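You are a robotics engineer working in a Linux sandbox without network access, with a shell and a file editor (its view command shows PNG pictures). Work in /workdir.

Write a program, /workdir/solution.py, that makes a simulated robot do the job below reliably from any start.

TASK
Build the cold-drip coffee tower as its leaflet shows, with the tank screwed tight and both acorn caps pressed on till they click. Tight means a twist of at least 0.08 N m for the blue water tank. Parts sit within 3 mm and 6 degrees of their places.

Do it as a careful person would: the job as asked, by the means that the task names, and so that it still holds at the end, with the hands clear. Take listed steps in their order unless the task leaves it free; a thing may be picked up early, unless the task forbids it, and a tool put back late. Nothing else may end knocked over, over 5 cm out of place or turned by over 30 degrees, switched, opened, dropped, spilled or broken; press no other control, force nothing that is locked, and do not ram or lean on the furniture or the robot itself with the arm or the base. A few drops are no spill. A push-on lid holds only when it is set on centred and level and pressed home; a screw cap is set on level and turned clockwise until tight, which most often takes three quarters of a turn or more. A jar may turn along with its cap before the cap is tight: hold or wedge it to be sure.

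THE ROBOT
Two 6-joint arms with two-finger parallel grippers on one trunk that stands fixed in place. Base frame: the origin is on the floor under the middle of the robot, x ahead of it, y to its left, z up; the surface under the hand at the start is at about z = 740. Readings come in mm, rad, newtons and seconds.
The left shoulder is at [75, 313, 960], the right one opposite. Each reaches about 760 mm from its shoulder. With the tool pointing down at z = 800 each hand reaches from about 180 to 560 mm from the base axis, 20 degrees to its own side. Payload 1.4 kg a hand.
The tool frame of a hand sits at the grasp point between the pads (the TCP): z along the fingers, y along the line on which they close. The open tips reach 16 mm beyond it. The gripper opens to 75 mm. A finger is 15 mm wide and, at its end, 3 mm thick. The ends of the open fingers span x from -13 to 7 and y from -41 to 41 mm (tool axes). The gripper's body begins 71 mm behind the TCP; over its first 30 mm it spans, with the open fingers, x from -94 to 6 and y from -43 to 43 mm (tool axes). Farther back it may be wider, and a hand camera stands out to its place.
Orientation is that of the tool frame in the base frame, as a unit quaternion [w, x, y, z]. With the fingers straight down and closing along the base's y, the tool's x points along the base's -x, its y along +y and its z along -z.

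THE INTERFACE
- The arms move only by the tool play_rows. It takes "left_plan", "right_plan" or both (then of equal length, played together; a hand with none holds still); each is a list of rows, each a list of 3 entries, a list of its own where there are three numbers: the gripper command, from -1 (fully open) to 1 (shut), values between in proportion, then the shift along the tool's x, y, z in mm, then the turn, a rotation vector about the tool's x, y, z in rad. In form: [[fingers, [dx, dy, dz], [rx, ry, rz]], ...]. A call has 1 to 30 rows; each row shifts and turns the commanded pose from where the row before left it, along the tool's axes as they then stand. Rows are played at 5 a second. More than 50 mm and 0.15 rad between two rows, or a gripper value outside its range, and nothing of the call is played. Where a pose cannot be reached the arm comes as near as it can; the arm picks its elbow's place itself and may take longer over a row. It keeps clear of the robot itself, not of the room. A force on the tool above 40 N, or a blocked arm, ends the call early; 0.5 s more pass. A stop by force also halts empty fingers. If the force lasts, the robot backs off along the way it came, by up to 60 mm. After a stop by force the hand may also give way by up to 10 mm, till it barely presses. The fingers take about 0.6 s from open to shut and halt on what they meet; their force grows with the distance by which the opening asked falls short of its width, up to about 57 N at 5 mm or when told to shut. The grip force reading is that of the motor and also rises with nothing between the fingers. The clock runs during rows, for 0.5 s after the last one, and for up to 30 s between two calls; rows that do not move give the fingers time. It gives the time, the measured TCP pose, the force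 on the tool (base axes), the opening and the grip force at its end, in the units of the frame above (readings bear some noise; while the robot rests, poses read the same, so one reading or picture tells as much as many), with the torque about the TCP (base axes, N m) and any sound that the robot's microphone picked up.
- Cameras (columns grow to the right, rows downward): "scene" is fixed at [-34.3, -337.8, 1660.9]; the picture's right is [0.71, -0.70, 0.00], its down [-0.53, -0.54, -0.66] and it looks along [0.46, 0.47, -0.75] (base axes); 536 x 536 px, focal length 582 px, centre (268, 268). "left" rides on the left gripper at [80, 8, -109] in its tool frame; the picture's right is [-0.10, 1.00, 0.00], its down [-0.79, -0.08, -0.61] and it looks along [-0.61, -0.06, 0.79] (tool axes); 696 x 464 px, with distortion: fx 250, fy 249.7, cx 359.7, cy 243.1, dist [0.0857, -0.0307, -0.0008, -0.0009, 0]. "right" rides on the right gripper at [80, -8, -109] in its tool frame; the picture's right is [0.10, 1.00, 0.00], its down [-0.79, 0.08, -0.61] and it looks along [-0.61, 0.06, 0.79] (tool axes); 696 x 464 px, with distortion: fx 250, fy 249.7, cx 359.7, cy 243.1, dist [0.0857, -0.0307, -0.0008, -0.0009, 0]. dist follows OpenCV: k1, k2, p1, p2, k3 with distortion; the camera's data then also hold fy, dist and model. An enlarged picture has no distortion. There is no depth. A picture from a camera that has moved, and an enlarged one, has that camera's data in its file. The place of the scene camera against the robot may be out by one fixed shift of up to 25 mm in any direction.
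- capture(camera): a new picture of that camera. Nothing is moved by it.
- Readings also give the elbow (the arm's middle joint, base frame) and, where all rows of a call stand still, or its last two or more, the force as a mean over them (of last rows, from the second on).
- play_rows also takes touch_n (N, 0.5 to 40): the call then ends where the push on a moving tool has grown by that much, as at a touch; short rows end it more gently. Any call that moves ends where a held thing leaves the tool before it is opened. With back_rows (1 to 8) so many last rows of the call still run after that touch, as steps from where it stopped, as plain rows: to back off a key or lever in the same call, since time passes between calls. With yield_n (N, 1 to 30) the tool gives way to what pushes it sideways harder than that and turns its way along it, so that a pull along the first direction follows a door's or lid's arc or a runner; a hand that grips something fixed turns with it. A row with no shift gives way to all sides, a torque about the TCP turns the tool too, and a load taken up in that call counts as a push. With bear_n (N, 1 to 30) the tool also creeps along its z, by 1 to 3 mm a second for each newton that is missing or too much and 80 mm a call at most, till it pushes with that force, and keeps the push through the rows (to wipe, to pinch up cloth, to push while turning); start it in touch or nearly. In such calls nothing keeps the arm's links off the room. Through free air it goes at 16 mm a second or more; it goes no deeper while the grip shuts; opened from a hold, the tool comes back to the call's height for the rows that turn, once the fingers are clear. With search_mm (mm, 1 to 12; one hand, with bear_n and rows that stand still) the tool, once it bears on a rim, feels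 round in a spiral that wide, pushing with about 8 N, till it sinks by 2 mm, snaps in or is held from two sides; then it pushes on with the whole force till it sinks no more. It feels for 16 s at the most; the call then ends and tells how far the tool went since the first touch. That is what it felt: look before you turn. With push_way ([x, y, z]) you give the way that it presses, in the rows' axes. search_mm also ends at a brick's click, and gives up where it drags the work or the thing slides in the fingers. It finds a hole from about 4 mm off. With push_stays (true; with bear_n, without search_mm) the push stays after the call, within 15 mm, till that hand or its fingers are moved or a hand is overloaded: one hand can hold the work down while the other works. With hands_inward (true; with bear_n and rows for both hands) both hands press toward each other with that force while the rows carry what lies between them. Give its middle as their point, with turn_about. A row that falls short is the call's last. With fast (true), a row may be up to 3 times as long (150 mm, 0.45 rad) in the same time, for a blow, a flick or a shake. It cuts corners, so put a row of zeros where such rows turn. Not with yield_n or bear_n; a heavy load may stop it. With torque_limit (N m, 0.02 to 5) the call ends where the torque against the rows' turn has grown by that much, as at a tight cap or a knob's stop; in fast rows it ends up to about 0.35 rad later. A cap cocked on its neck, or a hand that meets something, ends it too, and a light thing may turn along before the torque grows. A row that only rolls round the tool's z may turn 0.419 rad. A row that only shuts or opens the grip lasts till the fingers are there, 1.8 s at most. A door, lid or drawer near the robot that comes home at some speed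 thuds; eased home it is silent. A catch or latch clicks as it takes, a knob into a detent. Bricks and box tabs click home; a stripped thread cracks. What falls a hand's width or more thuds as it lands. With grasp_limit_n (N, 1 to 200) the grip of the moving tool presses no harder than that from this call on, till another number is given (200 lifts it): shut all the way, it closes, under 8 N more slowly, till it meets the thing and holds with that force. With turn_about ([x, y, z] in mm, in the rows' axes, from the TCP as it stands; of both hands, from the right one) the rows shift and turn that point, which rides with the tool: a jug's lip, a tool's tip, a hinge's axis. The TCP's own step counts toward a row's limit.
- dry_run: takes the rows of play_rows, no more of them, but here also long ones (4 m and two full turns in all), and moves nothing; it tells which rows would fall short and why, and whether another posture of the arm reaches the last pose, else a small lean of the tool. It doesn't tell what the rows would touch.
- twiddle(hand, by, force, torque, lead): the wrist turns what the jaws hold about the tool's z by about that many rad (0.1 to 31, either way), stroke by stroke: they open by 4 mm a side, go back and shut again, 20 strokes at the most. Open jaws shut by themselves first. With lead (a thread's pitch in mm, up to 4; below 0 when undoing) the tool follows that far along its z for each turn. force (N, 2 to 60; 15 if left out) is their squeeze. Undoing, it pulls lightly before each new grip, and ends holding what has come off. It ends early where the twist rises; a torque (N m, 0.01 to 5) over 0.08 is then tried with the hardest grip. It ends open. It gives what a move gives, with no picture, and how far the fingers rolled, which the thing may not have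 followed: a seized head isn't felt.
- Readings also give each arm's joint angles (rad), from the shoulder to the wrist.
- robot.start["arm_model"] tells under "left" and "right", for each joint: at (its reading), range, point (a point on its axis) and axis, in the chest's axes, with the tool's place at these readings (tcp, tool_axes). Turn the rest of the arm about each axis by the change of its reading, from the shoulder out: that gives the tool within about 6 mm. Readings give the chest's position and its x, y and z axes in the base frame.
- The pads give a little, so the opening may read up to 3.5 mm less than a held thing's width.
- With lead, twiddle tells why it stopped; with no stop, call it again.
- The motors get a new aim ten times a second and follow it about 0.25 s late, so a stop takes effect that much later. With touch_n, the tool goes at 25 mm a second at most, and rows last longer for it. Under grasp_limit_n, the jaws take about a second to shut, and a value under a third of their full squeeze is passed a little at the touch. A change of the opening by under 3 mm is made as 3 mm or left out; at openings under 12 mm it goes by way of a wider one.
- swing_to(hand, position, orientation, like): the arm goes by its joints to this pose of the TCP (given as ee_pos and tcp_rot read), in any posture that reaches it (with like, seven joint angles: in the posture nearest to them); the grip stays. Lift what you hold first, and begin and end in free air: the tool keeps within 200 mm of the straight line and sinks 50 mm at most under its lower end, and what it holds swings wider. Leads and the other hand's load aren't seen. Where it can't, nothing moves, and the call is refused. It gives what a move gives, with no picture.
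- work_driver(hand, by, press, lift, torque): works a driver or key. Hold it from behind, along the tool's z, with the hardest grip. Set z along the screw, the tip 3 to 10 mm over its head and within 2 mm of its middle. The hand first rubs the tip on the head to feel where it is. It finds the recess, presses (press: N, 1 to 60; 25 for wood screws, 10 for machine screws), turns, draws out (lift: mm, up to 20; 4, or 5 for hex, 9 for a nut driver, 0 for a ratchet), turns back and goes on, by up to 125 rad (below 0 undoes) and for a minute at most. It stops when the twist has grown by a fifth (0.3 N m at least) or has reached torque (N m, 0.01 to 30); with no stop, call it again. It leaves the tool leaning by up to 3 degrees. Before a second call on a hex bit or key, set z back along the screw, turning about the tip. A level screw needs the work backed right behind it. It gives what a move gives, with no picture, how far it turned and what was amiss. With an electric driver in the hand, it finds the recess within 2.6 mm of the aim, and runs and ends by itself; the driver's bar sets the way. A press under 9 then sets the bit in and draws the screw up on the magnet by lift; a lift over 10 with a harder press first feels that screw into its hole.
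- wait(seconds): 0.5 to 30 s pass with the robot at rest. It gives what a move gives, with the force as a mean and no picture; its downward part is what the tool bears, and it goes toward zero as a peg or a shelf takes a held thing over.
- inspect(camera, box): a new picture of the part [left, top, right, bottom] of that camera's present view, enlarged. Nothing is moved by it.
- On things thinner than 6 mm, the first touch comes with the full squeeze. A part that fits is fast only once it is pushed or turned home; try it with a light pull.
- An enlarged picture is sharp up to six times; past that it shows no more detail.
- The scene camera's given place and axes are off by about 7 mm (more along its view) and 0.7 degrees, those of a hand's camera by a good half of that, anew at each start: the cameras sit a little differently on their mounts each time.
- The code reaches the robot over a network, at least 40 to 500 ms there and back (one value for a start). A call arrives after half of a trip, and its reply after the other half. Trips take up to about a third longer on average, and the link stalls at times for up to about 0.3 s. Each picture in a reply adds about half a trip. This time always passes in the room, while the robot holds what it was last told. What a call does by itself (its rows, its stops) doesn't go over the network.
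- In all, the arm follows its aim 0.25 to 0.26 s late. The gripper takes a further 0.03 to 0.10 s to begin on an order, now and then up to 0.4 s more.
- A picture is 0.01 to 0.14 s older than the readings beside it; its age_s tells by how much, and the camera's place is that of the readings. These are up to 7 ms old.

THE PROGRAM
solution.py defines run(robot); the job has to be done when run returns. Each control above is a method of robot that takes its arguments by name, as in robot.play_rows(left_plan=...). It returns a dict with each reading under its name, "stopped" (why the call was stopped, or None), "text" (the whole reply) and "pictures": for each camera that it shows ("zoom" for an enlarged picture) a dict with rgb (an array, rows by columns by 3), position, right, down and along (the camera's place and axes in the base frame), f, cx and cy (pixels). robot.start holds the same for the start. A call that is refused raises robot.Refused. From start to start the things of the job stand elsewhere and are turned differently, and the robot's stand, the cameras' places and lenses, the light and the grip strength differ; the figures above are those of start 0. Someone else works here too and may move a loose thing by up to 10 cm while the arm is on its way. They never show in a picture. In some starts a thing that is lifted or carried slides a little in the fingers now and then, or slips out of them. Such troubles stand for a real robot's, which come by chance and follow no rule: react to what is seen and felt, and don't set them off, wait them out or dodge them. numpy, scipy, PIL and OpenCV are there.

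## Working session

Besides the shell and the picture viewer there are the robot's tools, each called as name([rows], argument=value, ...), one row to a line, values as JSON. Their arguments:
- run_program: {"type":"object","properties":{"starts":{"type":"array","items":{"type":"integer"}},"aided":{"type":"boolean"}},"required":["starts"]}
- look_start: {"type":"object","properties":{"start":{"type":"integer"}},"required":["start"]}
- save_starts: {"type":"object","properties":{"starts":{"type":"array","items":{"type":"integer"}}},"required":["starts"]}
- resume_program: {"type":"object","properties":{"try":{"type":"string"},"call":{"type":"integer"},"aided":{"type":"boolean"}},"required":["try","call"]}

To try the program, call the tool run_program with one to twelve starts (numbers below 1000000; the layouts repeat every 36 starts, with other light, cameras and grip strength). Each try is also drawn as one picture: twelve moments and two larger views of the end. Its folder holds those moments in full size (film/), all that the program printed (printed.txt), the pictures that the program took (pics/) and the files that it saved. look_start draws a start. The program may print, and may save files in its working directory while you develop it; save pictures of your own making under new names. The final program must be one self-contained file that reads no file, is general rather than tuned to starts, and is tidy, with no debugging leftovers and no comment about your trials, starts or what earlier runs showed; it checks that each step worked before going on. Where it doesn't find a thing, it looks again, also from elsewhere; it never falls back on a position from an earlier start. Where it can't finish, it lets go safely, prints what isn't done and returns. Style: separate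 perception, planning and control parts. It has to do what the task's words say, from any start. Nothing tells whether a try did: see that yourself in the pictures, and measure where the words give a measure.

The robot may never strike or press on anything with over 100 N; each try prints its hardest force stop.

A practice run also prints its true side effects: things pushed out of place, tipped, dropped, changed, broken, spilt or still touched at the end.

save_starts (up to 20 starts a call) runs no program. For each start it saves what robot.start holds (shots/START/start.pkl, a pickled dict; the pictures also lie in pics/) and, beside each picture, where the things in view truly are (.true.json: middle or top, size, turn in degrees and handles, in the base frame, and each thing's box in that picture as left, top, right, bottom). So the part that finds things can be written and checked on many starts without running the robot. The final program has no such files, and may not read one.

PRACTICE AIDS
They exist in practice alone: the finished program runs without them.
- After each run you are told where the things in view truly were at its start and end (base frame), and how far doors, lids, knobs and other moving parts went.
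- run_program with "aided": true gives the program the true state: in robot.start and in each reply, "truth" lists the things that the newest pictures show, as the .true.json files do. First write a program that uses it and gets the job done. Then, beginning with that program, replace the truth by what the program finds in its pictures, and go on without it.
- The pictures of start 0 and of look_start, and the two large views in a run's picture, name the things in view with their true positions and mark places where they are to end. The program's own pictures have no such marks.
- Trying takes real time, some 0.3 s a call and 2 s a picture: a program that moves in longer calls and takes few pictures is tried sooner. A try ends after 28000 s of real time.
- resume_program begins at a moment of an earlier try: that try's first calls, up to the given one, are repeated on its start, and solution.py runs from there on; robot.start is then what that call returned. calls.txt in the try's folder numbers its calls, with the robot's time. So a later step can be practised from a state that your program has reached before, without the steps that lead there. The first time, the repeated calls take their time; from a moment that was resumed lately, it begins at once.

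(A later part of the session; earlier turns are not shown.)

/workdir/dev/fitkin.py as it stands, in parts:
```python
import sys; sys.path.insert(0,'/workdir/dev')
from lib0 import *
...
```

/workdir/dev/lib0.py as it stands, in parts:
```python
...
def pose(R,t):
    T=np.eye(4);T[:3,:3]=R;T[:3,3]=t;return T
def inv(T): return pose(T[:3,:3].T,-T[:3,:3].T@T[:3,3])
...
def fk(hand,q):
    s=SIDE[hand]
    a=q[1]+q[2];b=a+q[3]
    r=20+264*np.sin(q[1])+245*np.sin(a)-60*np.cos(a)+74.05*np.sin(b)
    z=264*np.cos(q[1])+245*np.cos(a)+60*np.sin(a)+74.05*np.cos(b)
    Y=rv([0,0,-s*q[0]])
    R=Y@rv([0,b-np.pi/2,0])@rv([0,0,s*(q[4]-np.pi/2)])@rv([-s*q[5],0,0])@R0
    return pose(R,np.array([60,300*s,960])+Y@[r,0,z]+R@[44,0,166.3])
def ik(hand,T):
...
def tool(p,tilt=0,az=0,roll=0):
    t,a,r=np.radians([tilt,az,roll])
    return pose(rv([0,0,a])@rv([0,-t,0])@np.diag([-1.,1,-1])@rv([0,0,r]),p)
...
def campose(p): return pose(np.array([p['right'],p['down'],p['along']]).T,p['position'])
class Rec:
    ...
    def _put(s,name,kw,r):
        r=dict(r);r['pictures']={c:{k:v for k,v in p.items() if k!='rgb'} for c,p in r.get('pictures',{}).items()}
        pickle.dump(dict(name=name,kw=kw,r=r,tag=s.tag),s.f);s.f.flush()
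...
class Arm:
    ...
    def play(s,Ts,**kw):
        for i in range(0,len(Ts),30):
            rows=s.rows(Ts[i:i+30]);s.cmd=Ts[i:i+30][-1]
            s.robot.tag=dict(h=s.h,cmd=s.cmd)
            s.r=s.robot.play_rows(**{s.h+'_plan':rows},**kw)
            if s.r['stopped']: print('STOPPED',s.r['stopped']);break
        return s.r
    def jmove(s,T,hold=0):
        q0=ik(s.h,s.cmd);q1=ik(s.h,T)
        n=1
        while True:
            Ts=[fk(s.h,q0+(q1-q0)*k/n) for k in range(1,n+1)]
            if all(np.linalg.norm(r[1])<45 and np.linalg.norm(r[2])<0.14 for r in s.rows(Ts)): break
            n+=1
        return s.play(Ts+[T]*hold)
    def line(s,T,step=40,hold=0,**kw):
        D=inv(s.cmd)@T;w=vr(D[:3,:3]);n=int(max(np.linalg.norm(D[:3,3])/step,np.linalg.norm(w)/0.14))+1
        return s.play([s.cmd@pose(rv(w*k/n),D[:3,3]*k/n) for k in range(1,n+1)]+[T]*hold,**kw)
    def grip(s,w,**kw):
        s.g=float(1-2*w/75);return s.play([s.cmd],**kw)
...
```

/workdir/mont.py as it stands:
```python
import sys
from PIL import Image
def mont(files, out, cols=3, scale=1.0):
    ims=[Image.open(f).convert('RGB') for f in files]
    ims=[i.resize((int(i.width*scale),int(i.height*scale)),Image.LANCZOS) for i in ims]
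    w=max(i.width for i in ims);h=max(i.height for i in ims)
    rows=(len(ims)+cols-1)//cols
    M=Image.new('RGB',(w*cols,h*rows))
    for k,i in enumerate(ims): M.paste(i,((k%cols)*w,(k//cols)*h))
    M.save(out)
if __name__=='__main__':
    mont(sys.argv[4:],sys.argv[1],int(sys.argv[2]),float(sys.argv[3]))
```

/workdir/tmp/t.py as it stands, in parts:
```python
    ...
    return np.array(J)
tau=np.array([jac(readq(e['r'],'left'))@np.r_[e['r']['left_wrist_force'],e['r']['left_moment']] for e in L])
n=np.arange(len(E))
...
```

View /workdir/tmp/m.png

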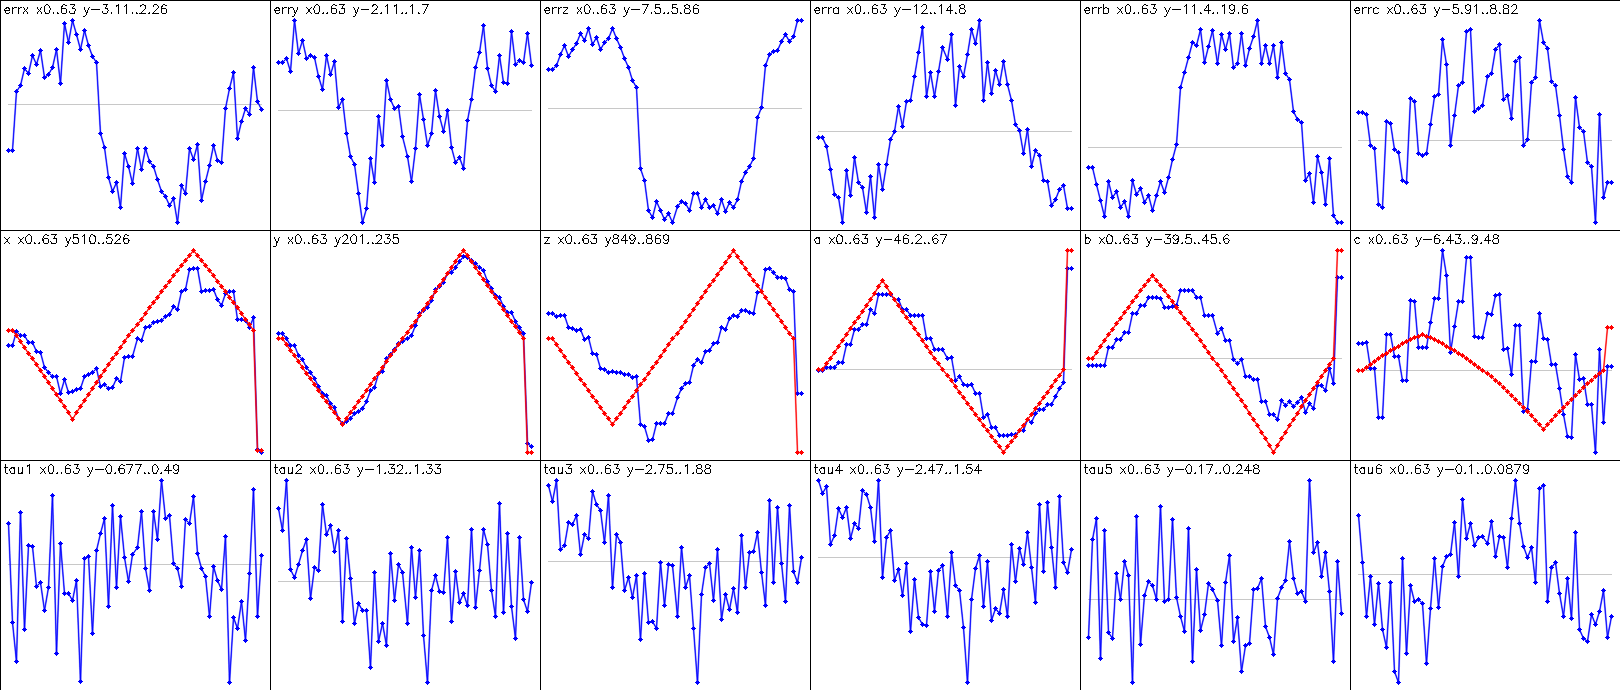

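```bash
cd /workdir && cat > solution.py <<'EOF'
import sys; sys.path.insert(0,'/workdir/dev')
from lib0 import *
def run(robot):
    sys.stdout=open('out.txt','w',buffering=1)
    robot=Rec(robot)
    L=Arm(robot,'left');R=Arm(robot,'right')
    R.jmove(tool([270,-430,1010]))
    T=tool([520,300,880],15,0);q0=ik('left',T)
    def at(d): return pose(T[:3,:3],T[:3,3]+d)
    def rep(n):
        print(n,'cmd',(L.cmd[:3,3]-T[:3,3]).round(1),'err',(L.T[:3,3]-L.cmd[:3,3]).round(1),'dq',((L.q-q0)*1000).round(0),'eq',((L.q-ik('left',L.cmd))*1000).round(0),L.r.get('left_mean force',L.r['left_wrist_force']),L.r['time_s'])
    L.jmove(at([0,0,30]));rep('arrive')
    L.line(T);rep('down')
    L.play([T]*10);rep('still')
    for j in [1,2,3,0]:
        for a in [10,20,30,40,20,0,-20,-40,0]:
            L.play([fk('left',q0+np.eye(6)[j]*a/1000)]);rep(f'J{j+1} {a}')
    L.line(at([0,0,30]));L.line(T);rep('down')
    for k in range(1,16): L.play([at([0,0,-2*k])]);rep('z')
    for k in range(14,-1,-2): L.play([at([0,0,-2*k])]);rep('z')
    L.line(at([0,0,30]));L.line(T);rep('down')
    for k in [1,2,3,4,5,6,5,4,3,2,1,0,-1,-2,-3,-4]: L.play([at([k,0,0])]);rep('x')
    L.line(at([0,0,30]));L.line(T);rep('down')
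    for k in [1,2,3,4,3,2,1,0,-1,-2,-3]: L.play([at([0,k,0])]);rep('y')
    for rr in range(3):
        L.line(at([20-20*rr,10,30]));L.line(T);rep('down')
        L.play([fk('left',q0+np.array([8,30,25,20,15,15])/1000*(-1)**k*(1-k/12)) for k in range(13)]);rep('dither')
    for n in [3,10,30]:
        L.line(at([0,0,30]));L.line(T);rep('down')
        L.play([at([0,0,-20*k/n]) for k in range(1,n+1)]);rep(f'slow{n}')
    L.line(at([0,0,30]));L.line(T);rep('down')
    L.play([at([0,0,0.05*(k%2)]) for k in range(1,21)]);rep('tiny')
    L.play([at([0,0,-20])],touch_n=5);rep('touch')
EOF
```

```text
(no output)
```

run_program(starts=[1])

```text
start 1: the program ran to its end; ended at 116 s after 118 calls; force stops 0; side effects: none; picture: runs/006_start1/film.png
truly, at the start (base frame, mm): tower base middle [503.0, 230.0, 753.0], turned -105.0 degrees; cork pad middle [362.0, 632.0, 756.0], turned -111.0 degrees; small carafe middle [327.0, 485.0, 770.0], turned -96.0 degrees; carafe funnel middle [343.0, 410.0, 750.0], turned -106.0 degrees; two-pin post middle [606.0, 33.0, 809.0], turned -88.0 degrees; two-pin post middle [608.0, -27.0, 809.0], turned -88.0 degrees; round-hole shelf middle [478.0, 450.0, 757.0], turned -89.0 degrees; brass collar middle [342.0, 318.0, 747.0], turned -107.0 degrees; amber brew cup middle [362.0, 221.0, 770.0], turned -79.0 degrees; stemmed filter middle [321.0, 148.0, 765.0], turned -82.0 degrees; drip dish middle [364.0, 64.0, 747.0], turned -84.0 degrees; socket post middle [609.0, -87.0, 798.0], turned -88.0 degrees; socket post middle [611.0, -147.0, 798.0], turned -88.0 degrees; square-hole shelf middle [571.0, 452.0, 757.0], turned -89.0 degrees; drip valve middle [498.0, 5.0, 772.0], turned -106.0 degrees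; tank lid middle [350.0, -197.0, 752.0], turned -66.0 degrees
truly, at the end (base frame, mm): tower base middle [503.0, 230.0, 753.0], turned -105.0 degrees; cork pad middle [362.0, 632.0, 756.0], turned -111.0 degrees; small carafe middle [327.0, 485.0, 770.0], turned -96.0 degrees; carafe funnel middle [343.0, 410.0, 750.0], turned -106.0 degrees; two-pin post middle [606.0, 33.0, 809.0], turned -88.0 degrees; two-pin post middle [608.0, -27.0, 809.0], turned -88.0 degrees; round-hole shelf middle [478.0, 450.0, 757.0], turned -89.0 degrees; brass collar middle [342.0, 318.0, 747.0], turned -107.0 degrees; amber brew cup middle [362.0, 221.0, 770.0], turned -79.0 degrees; stemmed filter middle [321.0, 148.0, 765.0], turned -82.0 degrees; drip dish middle [364.0, 64.0, 747.0], turned -84.0 degrees; socket post middle [609.0, -87.0, 798.0], turned -88.0 degrees; socket post middle [611.0, -147.0, 798.0], turned -88.0 degrees; square-hole shelf middle [571.0, 452.0, 757.0], turned -89.0 degrees; drip valve middle [498.0, 5.0, 772.0], turned -106.0 degrees; tank lid middle [350.0, -197.0, 752.0], turned -66.0 degrees
```

```bash
cd /workdir; cat runs/006_start1/out.txt | sed 's/\. / /g; s/\.\]/]/g; s/\[ */[/g' | tr -s ' ' | awk '{$NF=""; print}' | sed -E 's/(\.[0-9])[0-9]/\1/g; s/,//g; s/ cmd//; s/ err//; s/ dq//; s/ eq//'
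```

```text
arrive [0 0 30] [-2.3 0.5 1.7] [0 -20 -93 116 2 3] [0 -7 5 5 2 3] [2.1 -0.8 0.8] 
down [0 0 0] [-0.8 0 5.6] [0 -20 10 -3 2 2] [0 -20 10 -3 2 2] [4.7 0.7 1.9] 
still [0 0 0] [-1.4 0.1 4.5] [0 -18 14 -4 2 2] [0 -18 14 -4 2 2] [0.6 0.0 0.9] 
J2 10 [-0.8 0 -4.4] [-1.7 -0.4 3.5] [2 -8 17 -8 3 2] [2 -18 17 -8 3 2] [-3.9 0.0 -0.1] 
J2 20 [-1.7 0 -8.8] [-1.8 0.5 3 ] [0 3 17 -6 2 2] [0 -17 17 -6 2 2] [-8.0 0.2 -1.0] 
J2 30 [-2.6 0 -13.2] [-1.3 -0.3 3.8] [0 12 17 -6 2 2] [0 -18 17 -6 2 2] [2.7 0.0 1.4] 
J2 40 [-3.6 0 -17.5] [-1.5 0 3.1] [0 24 14 -4 2 2] [0 -16 14 -4 2 2] [-7.2 -0.6 -1.2] 
J2 20 [-1.7 0 -8.8] [-1.3 -0.5 -3 ] [2 24 5 -3 2 2] [2 4 5 -3 2 2] [-2.3 0.3 -1.7] 
J2 0 [0 0 0] [-2.2 -0.1 -8.2] [0 17 3 -1 0 2] [0 17 3 -1 0 2] [7.1 -0.7 -0.7] 
J2 -20 [1.5 0 8.8] [-1.5 -0.1 -5.2] [0 -13 7 -4 0 2] [0 7 7 -4 0 2] [5.2 -0.1 0.5] 
J2 -40 [2.8 0 17.7] [-1.5 -0.8 -6.5] [2 -29 7 -4 2 2] [2 11 7 -4 2 2] [0.3 -0.4 -0.5] 
J2 0 [0 0 0] [1.2 -1.9 7.2] [3 -20 7 -6 2 3] [3 -20 7 -6 2 3] [-5.6 -0.2 -0.2] 
J3 10 [-2.8 0 -2.7] [2.2 -0.3 6.5] [0 -15 10 -4 0 2] [0 -15 0 -4 0 2] [-4.5 -0.1 0.8] 
J3 20 [-5.7 0 -5.3] [1.7 -0.2 4.8] [0 -9 19 -1 0 2] [0 -9 -1 -1 0 2] [0.1 0.3 1.5] 
J3 30 [-8.6 0 -7.9] [2.8 -0.7 5.9] [2 -9 24 -1 0 2] [2 -9 -6 -1 0 2] [1.7 -1.0 1.8] 
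J3 40 [-11.5 0 -10.5] [2.1 -0.7 4.4] [2 -9 38 -3 0 2] [2 -9 -2 -3 0 2] [-3.0 0.1 0.1] 
J3 20 [-5.7 0 -5.3] [-0.6 -0.4 2.8] [0 -6 17 8 0 2] [0 -6 -3 8 0 2] [1.9 0.5 -0.1] 
J3 0 [0 0 0] [-1.4 -0.8 1 ] [2 -4 3 4 0 2] [2 -4 3 4 0 2] [-4.0 -1.1 0.0] 
J3 -20 [5.6 0 5.4] [-1.9 -0.9 0.4] [2 -4 -14 3 0 2] [2 -4 6 3 0 2] [-3.7 0.2 -1.0] 
J3 -40 [11 0 11] [-0 -1.6 1.3] [3 1 -46 6 2 2] [3 1 -6 6 2 2] [1.6 1.1 1.1] 
J3 0 [0 0 0] [2.2 -0.7 0.9] [2 -1 -2 -6 -2 2] [2 -1 -2 -6 -2 2] [1.6 0.1 0.6] 
J4 10 [-2.4 0 -0.2] [1.1 -1 0.9] [2 1 -4 8 0 2] [2 1 -4 -2 0 2] [-2.4 0.3 0.0] 
J4 20 [-4.9 0 -0.3] [2.5 -0.1 0 ] [0 -1 1 10 -2 2] [0 -1 1 -10 -2 2] [-0.3 -0.4 0.5] 
J4 30 [-7.3 0 -0.5] [1.1 -0.7 -0 ] [2 -1 1 23 0 2] [2 -1 1 -7 0 2] [2.5 -0.9 0.5] 
J4 40 [-9.8 0 -0.6] [1.2 -0.1 -0.6] [0 -1 3 32 -2 2] [0 -1 3 -8 -2 2] [-0.7 -1.1 0.7] 
J4 20 [-4.9 0 -0.3] [-1.9 -0.2 -1 ] [0 -1 3 23 0 2] [0 -1 3 3 0 2] [-1.4 -0.3 -1.3] 
J4 0 [0 0 0] [-2.5 0 -0.6] [0 -1 3 6 -2 2] [0 -1 3 6 -2 2] [1.7 0.1 0.2] 
J4 -20 [4.9 0 0.4] [-0.8 0 -1.1] [0 -1 5 -24 0 2] [0 -1 5 -4 0 2] [3.0 -1.2 0.7] 
J4 -40 [9.7 0 1 ] [-3.2 -0.1 -1.4] [0 -1 5 -32 0 2] [0 -1 5 8 0 2] [-2.0 -1.0 -2.0] 
J4 0 [0 0 0] [-0.1 0.3 -1.5] [-2 -1 5 -6 0 2] [-2 -1 5 -6 0 2] [-5.3 0.1 -1.0] 
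J1 10 [-0 -4.6 0 ] [-0.1 2.4 -1.2] [5 -1 7 -6 0 2] [-5 -1 7 -6 0 2] [-1.0 -0.2 -0.4] 
J1 20 [-0.1 -9.2 0 ] [-0.3 1.6 -1.3] [16 -1 7 -6 -2 2] [-4 -1 7 -6 -2 2] [-3.4 0.0 -1.1] 
J1 30 [-0.2 -13.8 0 ] [-0.5 1.3 -1.4] [26 -1 7 -4 -2 2] [-4 -1 7 -4 -2 2] [-1.9 0.1 0.4] 
J1 40 [-0.4 -18.4 0 ] [0.4 1.4 0.4] [37 -1 -2 1 -2 3] [-3 -1 -2 1 -2 3] [-4.1 0.6 -0.5] 
J1 20 [-0.1 -9.2 0 ] [0.2 -2.4 1 ] [24 -1 -4 3 -2 2] [4 -1 -4 3 -2 2] [-2.2 -0.5 -0.5] 
J1 0 [0 0 0] [0.4 0.2 0.8] [0 -1 -4 3 0 -2] [0 -1 -4 3 0 -2] [-0.1 -0.3 0.8] 
J1 -20 [-0.1 9.2 0 ] [-0.1 -0.3 0.6] [-19 -1 -2 3 0 0] [1 -1 -2 3 0 0] [3.7 -0.1 1.1] 
J1 -40 [-0.4 18.4 0 ] [-1.1 -0.2 -0.4] [-38 -1 3 1 2 0] [2 -1 3 1 2 0] [1.1 -0.5 -0.7] 
J1 0 [0 0 0] [-1 3.6 -1.8] [-9 -1 8 -4 -2 -2] [-9 -1 8 -4 -2 -2] [3.4 0.4 0.9] 
down [0 0 0] [1.1 3.7 3.1] [-9 -2 -7 4 -2 -2] [-9 -2 -7 4 -2 -2] [0.7 0.2 1.4] 
z [0 0 -2] [0.2 3.1 2.9] [-7 -4 1 -3 -2 -2] [-7 -5 -5 4 -2 -2] [2.9 0.5 1.8] 
z [0 0 -4] [0.3 3.3 3.9] [-7 -2 7 -8 -2 -2] [-7 -5 -4 6 -2 -2] [2.1 1.2 1.3] 
z [0 0 -6] [0.4 2.3 4.1] [-5 -4 15 -18 -2 -2] [-5 -8 -2 3 -2 -2] [2.4 -0.2 0.8] 
z [0 0 -8] [0.3 2.5 3.6] [-5 -4 24 -27 -2 -2] [-5 -10 2 1 -2 -2] [2.0 -0.3 0.8] 
z [0 0 -10] [1 2.6 5.3] [-5 -2 26 -32 -2 -2] [-5 -9 -2 3 -2 -2] [1.4 0.7 2.6] 
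z [0 0 -12] [1.1 2.3 6.4] [-5 -2 29 -38 -2 -2] [-5 -11 -4 4 -2 -2] [1.5 -0.4 1.4] 
z [0 0 -14] [1.3 2.3 7 ] [-5 -2 35 -46 -2 -2] [-5 -13 -3 3 -2 -2] [0.6 0.9 1.1] 
z [0 0 -16] [1.3 1.7 6.9] [-3 -2 43 -55 -2 -2] [-3 -14 -0 1 -2 -2] [1.0 0.1 1.1] 
z [0 0 -18] [1.7 2.7 6.9] [-7 -1 49 -62 -2 -2] [-7 -15 1 1 -2 -2] [3.1 -0.5 1.4] 
z [0 0 -20] [1.3 2 8.1] [-5 1 49 -62 -2 -2] [-5 -15 -4 8 -2 -2] [-1.5 0.4 0.4] 
z [0 0 -22] [1.8 1.7 8.5] [-5 3 50 -69 -2 -2] [-5 -15 -8 7 -2 -2] [-1.7 0.8 1.1] 
z [0 0 -24] [0.7 1.6 7.5] [-3 3 62 -79 -2 -2] [-3 -17 -1 4 -2 -2] [0.0 1.3 0.4] 
z [0 0 -26] [1.1 1.7 7 ] [-3 5 69 -88 -2 -2] [-3 -17 1 2 -2 -2] [-0.3 0.6 2.5] 
z [0 0 -28] [1.4 1.4 5.8] [-3 13 69 -93 -2 -2] [-3 -11 -3 4 -2 -2] [-1.3 -0.2 1.3] 
z [0 0 -30] [1.9 1.5 7.4] [-3 13 71 -99 -2 -2] [-3 -13 -6 4 -2 -2] [0.2 -0.3 1.3] 
z [0 0 -28] [1.6 1.4 5.3] [-3 12 73 -99 -2 -2] [-3 -12 1 -2 -2 -2] [2.3 0.1 1.6] 
z [0 0 -24] [0.7 1.5 1.4] [-3 12 71 -93 -2 -2] [-3 -8 8 -10 -2 -2] [-0.3 -0.3 -0.8] 
z [0 0 -20] [-2 1.4 -3 ] [-3 13 71 -83 0 -2] [-3 -3 18 -13 0 -2] [-5.9 0.6 -2.0] 
z [0 0 -16] [-2.3 1.3 -3.1] [-3 13 55 -60 -2 -2] [-3 1 12 -4 -2 -2] [-4.9 0.4 -1.2] 
z [0 0 -12] [-1.5 1.5 -3.8] [-3 13 43 -50 -2 -2] [-3 4 10 -8 -2 -2] [-1.9 -0.3 -1.1] 
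z [0 0 -8] [-1.9 1.6 -5.2] [-3 12 31 -36 -2 -2] [-3 6 9 -8 -2 -2] [-1.7 -0.2 -1.7] 
z [0 0 -4] [-2.7 1.6 -7.3] [-3 12 24 -20 -2 -2] [-3 9 13 -6 -2 -2] [-4.7 0.7 -2.5] 
z [0 0 0] [-3.7 1.2 -8.5] [-3 10 15 -8 -2 -2] [-3 10 15 -8 -2 -2] [-4.1 0.8 -1.7] 
down [0 0 0] [-1.1 1.4 3.8] [-3 -11 3 4 -2 -2] [-3 -11 3 4 -2 -2] [3.3 0.3 2.0] 
x [1 0 0] [-2.2 1.7 3.6] [-3 -11 3 4 -2 -2] [-3 -15 11 1 -2 -2] [-3.0 -0.1 -0.3] 
x [2 0 0] [-2.8 1.1 3.6] [-3 -9 1 4 -2 -2] [-3 -18 16 -2 -2 -2] [-7.5 1.1 -0.9] 
x [3 0 0] [-1.3 1.8 4.2] [-3 -2 -11 6 -2 -2] [-3 -15 12 -3 -2 -2] [-7.2 -0.6 -1.2] 
x [4 0 0] [-2.3 1.8 4.4] [-3 -4 -11 6 -2 -2] [-3 -22 19 -6 -2 -2] [-5.4 0.0 -0.7] 
x [5 0 0] [-1.4 1.9 4.3] [-3 3 -20 8 -2 -2] [-3 -19 18 -7 -2 -2] [-5.0 0.4 -0.6] 
x [6 0 0] [-1.2 1.3 4 ] [-3 8 -28 10 -2 -2] [-3 -19 18 -9 -2 -2] [-4.5 0.2 -0.7] 
x [5 0 0] [-0.2 0.9 4 ] [-2 8 -27 10 -2 -2] [-2 -14 11 -5 -2 -2] [-4.1 0.3 -1.0] 
x [4 0 0] [0.7 0.9 4.1] [-2 6 -27 10 -2 -2] [-2 -12 3 -2 -2 -2] [-2.2 0.7 -0.4] 
x [3 0 0] [-0.4 0.9 1.6] [-2 6 -16 4 -2 -2] [-2 -7 7 -5 -2 -2] [1.8 0.9 0.6] 
x [2 0 0] [-1.8 0.8 -1.5] [-2 6 -4 1 -2 -2] [-2 -3 11 -5 -2 -2] [-1.0 0.0 -0.4] 
x [1 0 0] [-1 0.8 -1.5] [-2 6 -4 1 -2 -2] [-2 2 4 -2 -2 -2] [2.7 0.2 1.1] 
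x [0 0 0] [0 0.8 -1.5] [-2 6 -4 1 -2 -2] [-2 6 -4 1 -2 -2] [4.2 0.7 0.3] 
x [-1 0 0] [-1 0.9 -4 ] [-2 5 7 -1 -2 -2] [-2 9 -0 2 -2 -2] [3.8 0.4 0.0] 
x [-2 0 0] [0 1 -4] [-2 6 7 -1 -2 -2] [-2 15 -8 5 -2 -2] [3.7 0.1 0.5] 
x [-3 0 0] [-0.7 0.7 -5 ] [-2 3 14 -3 -2 -2] [-2 16 -8 6 -2 -2] [4.2 1.0 0.5] 
x [-4 0 0] [-1.4 1.1 -4.4] [-3 -6 24 -4 -2 -2] [-3 11 -5 8 -2 -2] [2.1 -0.5 -0.2] 
down [0 0 0] [2.8 0.7 5.2] [-2 -4 -13 4 -2 -2] [-2 -4 -13 4 -2 -2] [-2.3 0.0 0.8] 
y [0 1 0] [2.8 0.1 5.2] [-3 -4 -13 4 -2 -2] [-1 -4 -13 4 -1 0] [-0.2 0.5 0.8] 
y [0 2 0] [1.7 -0.2 4.1] [-3 -6 -7 3 -2 -2] [1 -6 -7 3 -1 2] [1.2 0.0 0.0] 
y [0 3 0] [1.7 -1.2 3.8] [-5 -4 -7 3 -2 -2] [2 -4 -7 3 -0 4] [-1.2 -0.2 0.7] 
y [0 4 0] [1.1 -0.9 3.5] [-7 -6 -6 3 -2 -2] [2 -6 -6 3 0 6] [3.3 -0.2 1.4] 
y [0 3 0] [-1 -0.3 1.6] [-5 -6 3 1 -2 -2] [2 -6 3 1 -0 4] [2.4 -0.5 1.4] 
y [0 2 0] [-0.9 -0.5 1.6] [-3 -6 3 1 -2 -2] [1 -6 3 1 -1 2] [1.8 -0.1 1.3] 
y [0 1 0] [-0.9 0.5 1.7] [-3 -6 3 1 -2 -2] [-1 -6 3 1 -1 0] [1.8 -0.9 0.3] 
y [0 0 0] [-0.7 0.9 1.5] [-2 -6 3 1 -2 -2] [-2 -6 3 1 -2 -2] [0.9 0.4 0.2] 
y [0 -1 0] [-0.7 1.1 1.6] [0 -6 3 1 -2 0] [-2 -6 3 1 -2 -2] [2.2 0.7 0.8] 
y [0 -2 0] [-0.7 1.6 1.6] [0 -6 3 1 -2 0] [-4 -6 3 1 -3 -4] [1.3 0.5 0.9] 
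y [0 -3 0] [-0.7 1.8 1.5] [2 -6 3 1 -2 2] [-5 -6 3 1 -3 -4] [1.2 0.9 0.7] 
down [0 0 0] [-1.7 4.3 -8.4] [-9 24 -6 6 -2 -7] [-9 24 -6 6 -2 -7] [5.5 0.1 0.7] 
dither [0 0 0] [-1.8 0.2 1.1] [-2 -9 12 -3 0 0] [-2 -9 12 -3 0 0] [-1.4 -0.5 0.3] 
down [0 0 0] [0.9 -0.9 5.8] [2 -9 -6 4 0 2] [2 -9 -6 4 0 2] [5.2 0.8 2.1] 
dither [0 0 0] [-1.7 -0.1 -1.8] [0 1 5 1 -2 -2] [0 1 5 1 -2 -2] [-2.9 -0.4 -1.0] 
down [0 0 0] [-2.2 0 5.1] [0 -9 -6 18 -2 0] [0 -9 -6 18 -2 0] [-1.7 0.7 -0.1] 
dither [0 0 0] [-0.8 -0.4 3 ] [0 -9 1 4 2 2] [0 -9 1 4 2 2] [-3.4 -0.4 -0.8] 
down [0 0 0] [1.6 -1.6 9 ] [3 -9 -20 16 2 2] [3 -9 -20 16 2 2] [1.9 0.2 1.8] 
slow3 [0 0 -20] [1.2 -1.3 8.4] [3 3 42 -55 2 2] [3 -13 -11 15 2 2] [-1.1 0.8 2.1] 
down [0 0 0] [-0.2 -0.3 1.8] [2 -1 -7 8 2 0] [2 -1 -7 8 2 0] [5.5 0.3 1.0] 
slow10 [0 0 -20] [0.6 -0.9 7.7] [2 1 49 -60 2 2] [2 -15 -4 10 2 2] [-0.6 -0.2 1.4] 
down [0 0 0] [0.7 -0.4 3.9] [0 1 -18 15 0 0] [0 1 -18 15 0 0] [3.8 -0.5 1.8] 
slow30 [0 0 -20] [0.5 -0.3 8.4] [2 1 45 -55 2 2] [2 -15 -8 15 2 2] [-0.1 -0.5 1.3] 
down [0 0 0] [-0 -1.5 4.1] [3 -6 -6 8 2 2] [3 -6 -6 8 2 2] [3.9 0.4 1.6] 
tiny [0 0 0] [0 -1.4 4.1] [3 -6 -6 8 2 2] [3 -6 -6 8 2 2] [2.5 -0.1 1.0] 
touch [0 0 -20] [-1.1 -1.1 8.3] [2 -6 57 -62 2 2] [2 -22 4 8 2 2] [-1.2 0.2 0.6] 
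```

```bash
cd /workdir && cat > solution.py <<'EOF'
import sys; sys.path.insert(0,'/workdir/dev')
from lib0 import *
def run(robot):
    sys.stdout=open('out.txt','w',buffering=1)
    robot=Rec(robot)
    L=Arm(robot,'left');R=Arm(robot,'right')
    R.jmove(tool([400,-500,1010],20,-30))
    p=robot.start['pictures']['scene'];C=inv(campose(p))
    def shot(P,half):
        X=C@P;u=p['f']*X[:2]/X[2]+268
        h=max(45,p['f']*half/X[2]);u=np.clip(u,h,536-h)
        robot.inspect(camera='scene',box=[int(u[0]-h),int(u[1]-h),int(u[0]+h),int(u[1]+h)])
    for az,w in [(-20,0),(-110,75),(-110,18),(70,18)]:
        T=tool([300,60,975],5,az)
        if ik('left',T) is None: T=tool([260,120,975],0,az)
        if ik('left',T) is None: print('no',az);continue
        L.jmove(T);L.grip(w)
        shot(L.T@[0,0,-110,1],150);shot(L.T@[0,0,-25,1],50)
        robot.inspect(camera='left',box=[260,140,460,340])
    L.grip(0)
    T=tool([530,200,800],30,-12);q0=ik('left',T)
    def at(d): return pose(T[:3,:3],T[:3,3]+d)
    def rep(n):
        print(n,(L.cmd[:3,3]-T[:3,3]).round(1),(L.T[:3,3]-T[:3,3]).round(1),'eq',((L.q-ik('left',L.cmd))*1000).round(0),L.r.get('left_mean force',L.r['left_wrist_force']),L.r['left_moment'],L.r['time_s'],[l for l in L.r['text'].split('\n') if not l.startswith(('left','right','chest','time'))])
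    L.jmove(at([0,0,100]));L.line(T);rep('down')
    for k in range(1,13):
        L.play([at([0,0,-15-5*k])]*3);rep('z')
        if L.r['stopped'] or L.r['left_wrist_force'][2]>28: break
    L.line(at([0,0,10]));rep('up')
    L.line(at([0,0,-60]),step=4,touch_n=4);rep('touch')
    L.play([L.cmd]*3);rep('still')
    L.line(at([0,0,-30]),hold=2);rep('up30')
    q=Rot.from_matrix(T[:3,:3]).as_quat()
    L.r=robot.swing_to(hand='left',position=T[:3,3].tolist(),orientation=[q[3],*q[:3]]);L.cmd=T;rep('swing')
    L.line(at([0,0,-20]));rep('down')
    for n in [5,15,25]:
        L.play([L.cmd]*15,bear_n=n,push_way=(T[:3,:3].T@[0,0,-1]).tolist());rep(f'bear{n}')
        L.play([L.cmd]*3);rep('still')
    L.line(at([0,0,10]),hold=2);rep('up30')
EOF
```

```text
(no output)
```

run_program(starts=[1])

```text
start 1: the program ran to its end; ended at 61 s after 49 calls; force stops 0; side effects: none; picture: runs/007_start1/film.png
truly, at the start (base frame, mm): tower base middle [503.0, 230.0, 753.0], turned -105.0 degrees; cork pad middle [362.0, 632.0, 756.0], turned -111.0 degrees; small carafe middle [327.0, 485.0, 770.0], turned -96.0 degrees; carafe funnel middle [343.0, 410.0, 750.0], turned -106.0 degrees; two-pin post middle [606.0, 33.0, 809.0], turned -88.0 degrees; two-pin post middle [608.0, -27.0, 809.0], turned -88.0 degrees; round-hole shelf middle [478.0, 450.0, 757.0], turned -89.0 degrees; brass collar middle [342.0, 318.0, 747.0], turned -107.0 degrees; amber brew cup middle [362.0, 221.0, 770.0], turned -79.0 degrees; stemmed filter middle [321.0, 148.0, 765.0], turned -82.0 degrees; drip dish middle [364.0, 64.0, 747.0], turned -84.0 degrees; socket post middle [609.0, -87.0, 798.0], turned -88.0 degrees; socket post middle [611.0, -147.0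, 798.0], turned -88.0 degrees; square-hole shelf middle [571.0, 452.0, 757.0], turned -89.0 degrees; drip valve middle [498.0, 5.0, 772.0], turned -106.0 degrees; tank lid middle [350.0, -197.0, 752.0], turned -66.0 degrees
truly, at the end (base frame, mm): tower base middle [501.0, 230.0, 753.0], turned -106.0 degrees; cork pad middle [362.0, 632.0, 756.0], turned -111.0 degrees; small carafe middle [327.0, 485.0, 770.0], turned -96.0 degrees; carafe funnel middle [343.0, 410.0, 750.0], turned -106.0 degrees; two-pin post middle [606.0, 33.0, 809.0], turned -88.0 degrees; two-pin post middle [608.0, -27.0, 809.0], turned -88.0 degrees; round-hole shelf middle [478.0, 450.0, 757.0], turned -89.0 degrees; brass collar middle [342.0, 318.0, 747.0], turned -107.0 degrees; amber brew cup middle [362.0, 221.0, 770.0], turned -79.0 degrees; stemmed filter middle [321.0, 148.0, 765.0], turned -82.0 degrees; drip dish middle [364.0, 64.0, 747.0], turned -84.0 degrees; socket post middle [609.0, -87.0, 798.0], turned -88.0 degrees; socket post middle [611.0, -147.0, 798.0], turned -88.0 degrees; square-hole shelf middle [571.0, 452.0, 757.0], turned -89.0 degrees; drip valve middle [498.0, 5.0, 772.0], turned -106.0 degrees; tank lid middle [350.0, -197.0, 752.0], turned -66.0 degrees
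```

```bash
cd /workdir && cat runs/007_start1/out.txt | tr -s ' ' ; python3 mont.py tmp/m.png 3 0.85 runs/007_start1/pics/*zoom.png
```

```text
down [0. 0. 0.] [1.9 0.1 6.5] eq [ -1. -13. 1. 1. 5. 7.] [0.3, -0.5, 2.1] [0.02, 0.05, 0.06] 24.0 []
z [ 0. 0. -20.] [ 1.2 -0.7 -14.7] eq [ 1. -12. -1. 4. 7. 7.] [1.21, -0.33, 1.2] [0.01, 0.05, -0.01] 25.2 []
z [ 0. 0. -25.] [ 2.1 -0.8 -17.9] eq [ 1. -15. -0. 4. 7. 7.] [-2.48, 0.71, 2.65] [0.0, 0.06, 0.01] 26.4 []
z [ 0. 0. -30.] [ 2.9 -0.9 -17.9] eq [ 1. -27. -1. 12. 7. 7.] [-0.32, 0.22, 3.84] [0.06, 0.07, 0.08] 27.5 []
z [ 0. 0. -35.] [ 3.7 -0.8 -18.6] eq [ 1. -37. -4. 22. 7. 7.] [-2.87, 0.41, 5.36] [0.04, 0.1, 0.03] 28.7 []
z [ 0. 0. -40.] [ 4.9 -1.4 -18.5] eq [ 3. -47. -7. 27. 7. 9.] [-5.05, 0.66, 8.16] [0.07, 0.14, 0.0] 30.0 []
z [ 0. 0. -45.] [ 6.9 -2.3 -19.1] eq [ 3. -56. -9. 29. 7. 9.] [-4.46, 1.04, 9.49] [0.02, 0.1, -0.01] 31.1 []
z [ 0. 0. -50.] [ 7.8 -2. -19.4] eq [ 1. -66. -10. 39. 7. 7.] [-7.27, 1.53, 11.79] [0.02, 0.14, 0.06] 32.3 []
z [ 0. 0. -55.] [ 10.4 -2.8 -19.8] eq [ 3. -75. -12. 38. 7. 9.] [-6.91, 1.42, 13.88] [0.02, 0.14, -0.01] 33.5 []
z [ 0. 0. -60.] [ 22.4 -5.4 -34.6] eq [ 3. -35. -19. -39. 5. 9.] [-2.3, 0.29, 5.77] [0.11, 0.03, 0.03] 34.6 []
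z [ 0. 0. -65.] [ 25.2 -5.7 -38.1] eq [ 1. -36. -19. -48. 5. 9.] [-0.7, 0.08, 5.13] [0.07, 0.1, 0.03] 35.8 []
z [ 0. 0. -70.] [ 27.7 -6.7 -41.9] eq [ 1. -37. -20. -59. 5. 9.] [-0.06, 0.01, 4.59] [-0.03, 0.01, 0.0] 36.9 []
z [ 0. 0. -75.] [ 30.1 -6.7 -44.6] eq [ 1. -40. -19. -67. 5. 7.] [-0.28, 0.08, 5.25] [0.08, 0.01, 0.05] 38.1 []
up [ 0. 0. 10.] [-4.6 0.6 0.9] eq [ 1. 14. 12. -10. 3. 7.] [0.6, -0.1, -2.8] [0.0, -0.07, 0.0] 39.3 []
STOPPED stopped in row 9 (left hand): the force on the tool changed by as much as was asked; the commanded pose now lies on the row's line, as far along as the tool got
touch [ 0. 0. -60.] [ -0.8 -0.2 -14.2] eq [ 1. -108. -27. 141. 3. 7.] [-0.6, 0.0, -0.6] [0.01, 0.02, -0.01] 41.6 ["stopped in row 9 (left hand): the force on the tool changed by as much as was asked; the commanded pose now lies on the row's line, as far along as the tool got"]
still [ 0. 0. -60.] [ -0.8 -0.1 -14.2] eq [ 1. -108. -27. 141. 3. 7.] [1.65, -0.63, -0.94] [0.03, 0.03, 0.02] 42.8 []
up30 [ 0. 0. -30.] [-3.8 1. 11.2] eq [ -1. -93. -35. 141. 3. 5.] [-1.09, -0.4, -2.21] [0.0, -0.02, -0.01] 43.9 []
swing [0. 0. 0.] [ 5.1 -1.1 9.8] eq [ -1. -17. -6. 1. 3. 5.] [-2.4, 0.2, 2.0] [0.03, 0.07, -0.01] 44.7 []
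down [ 0. 0. -20.] [ 0.9 -0.8 -14.3] eq [ 1. -12. -1. 6. 3. 7.] [-1.9, 1.0, 1.7] [0.01, 0.08, -0.02] 45.5 []
bear5 [ 0. 0. -20.] [ 5.2 -1.3 -18.8] eq [ 1. -0. 5. -31. 3. 7.] [-1.97, 0.23, 5.69] [0.03, 0.09, 0.07] 49.0 []
still [ 0. 0. -20.] [ 5.3 -1.4 -18.8] eq [ 1. -0. 5. -32. 3. 7.] [-1.76, 0.15, 6.03] [0.02, 0.12, 0.0] 50.2 []
bear15 [ 0. 0. -20.] [ 28.1 -6.2 -46.3] eq [ -1. 96. 5. -217. -2. -0.] [-5.44, 0.77, 10.24] [-0.05, 0.1, -0.01] 53.8 []
still [ 0. 0. -20.] [ 28.1 -6.2 -46.3] eq [ -1. 96. 5. -217. 0. -0.] [-7.55, 1.43, 13.79] [0.01, 0.04, -0.01] 54.9 []
bear25 [ 0. 0. -20.] [ 28.1 -6.2 -47.6] eq [ -1. 101. -4. -210. 0. -0.] [-15.23, 3.05, 24.27] [-0.03, 0.0, 0.0] 58.5 []
still [ 0. 0. -20.] [ 28.1 -6.2 -47.6] eq [ -1. 101. -4. -210. 0. -0.] [-16.22, 3.0, 25.96] [0.01, -0.01, 0.0] 59.6 []
up30 [ 0. 0. 10.] [ 28.3 -6. -45.8] eq [ -1. 161. 26. -298. -2. -0.] [-2.4, 0.3, 11.61] [0.02, 0.07, 0.02] 60.8 []
```

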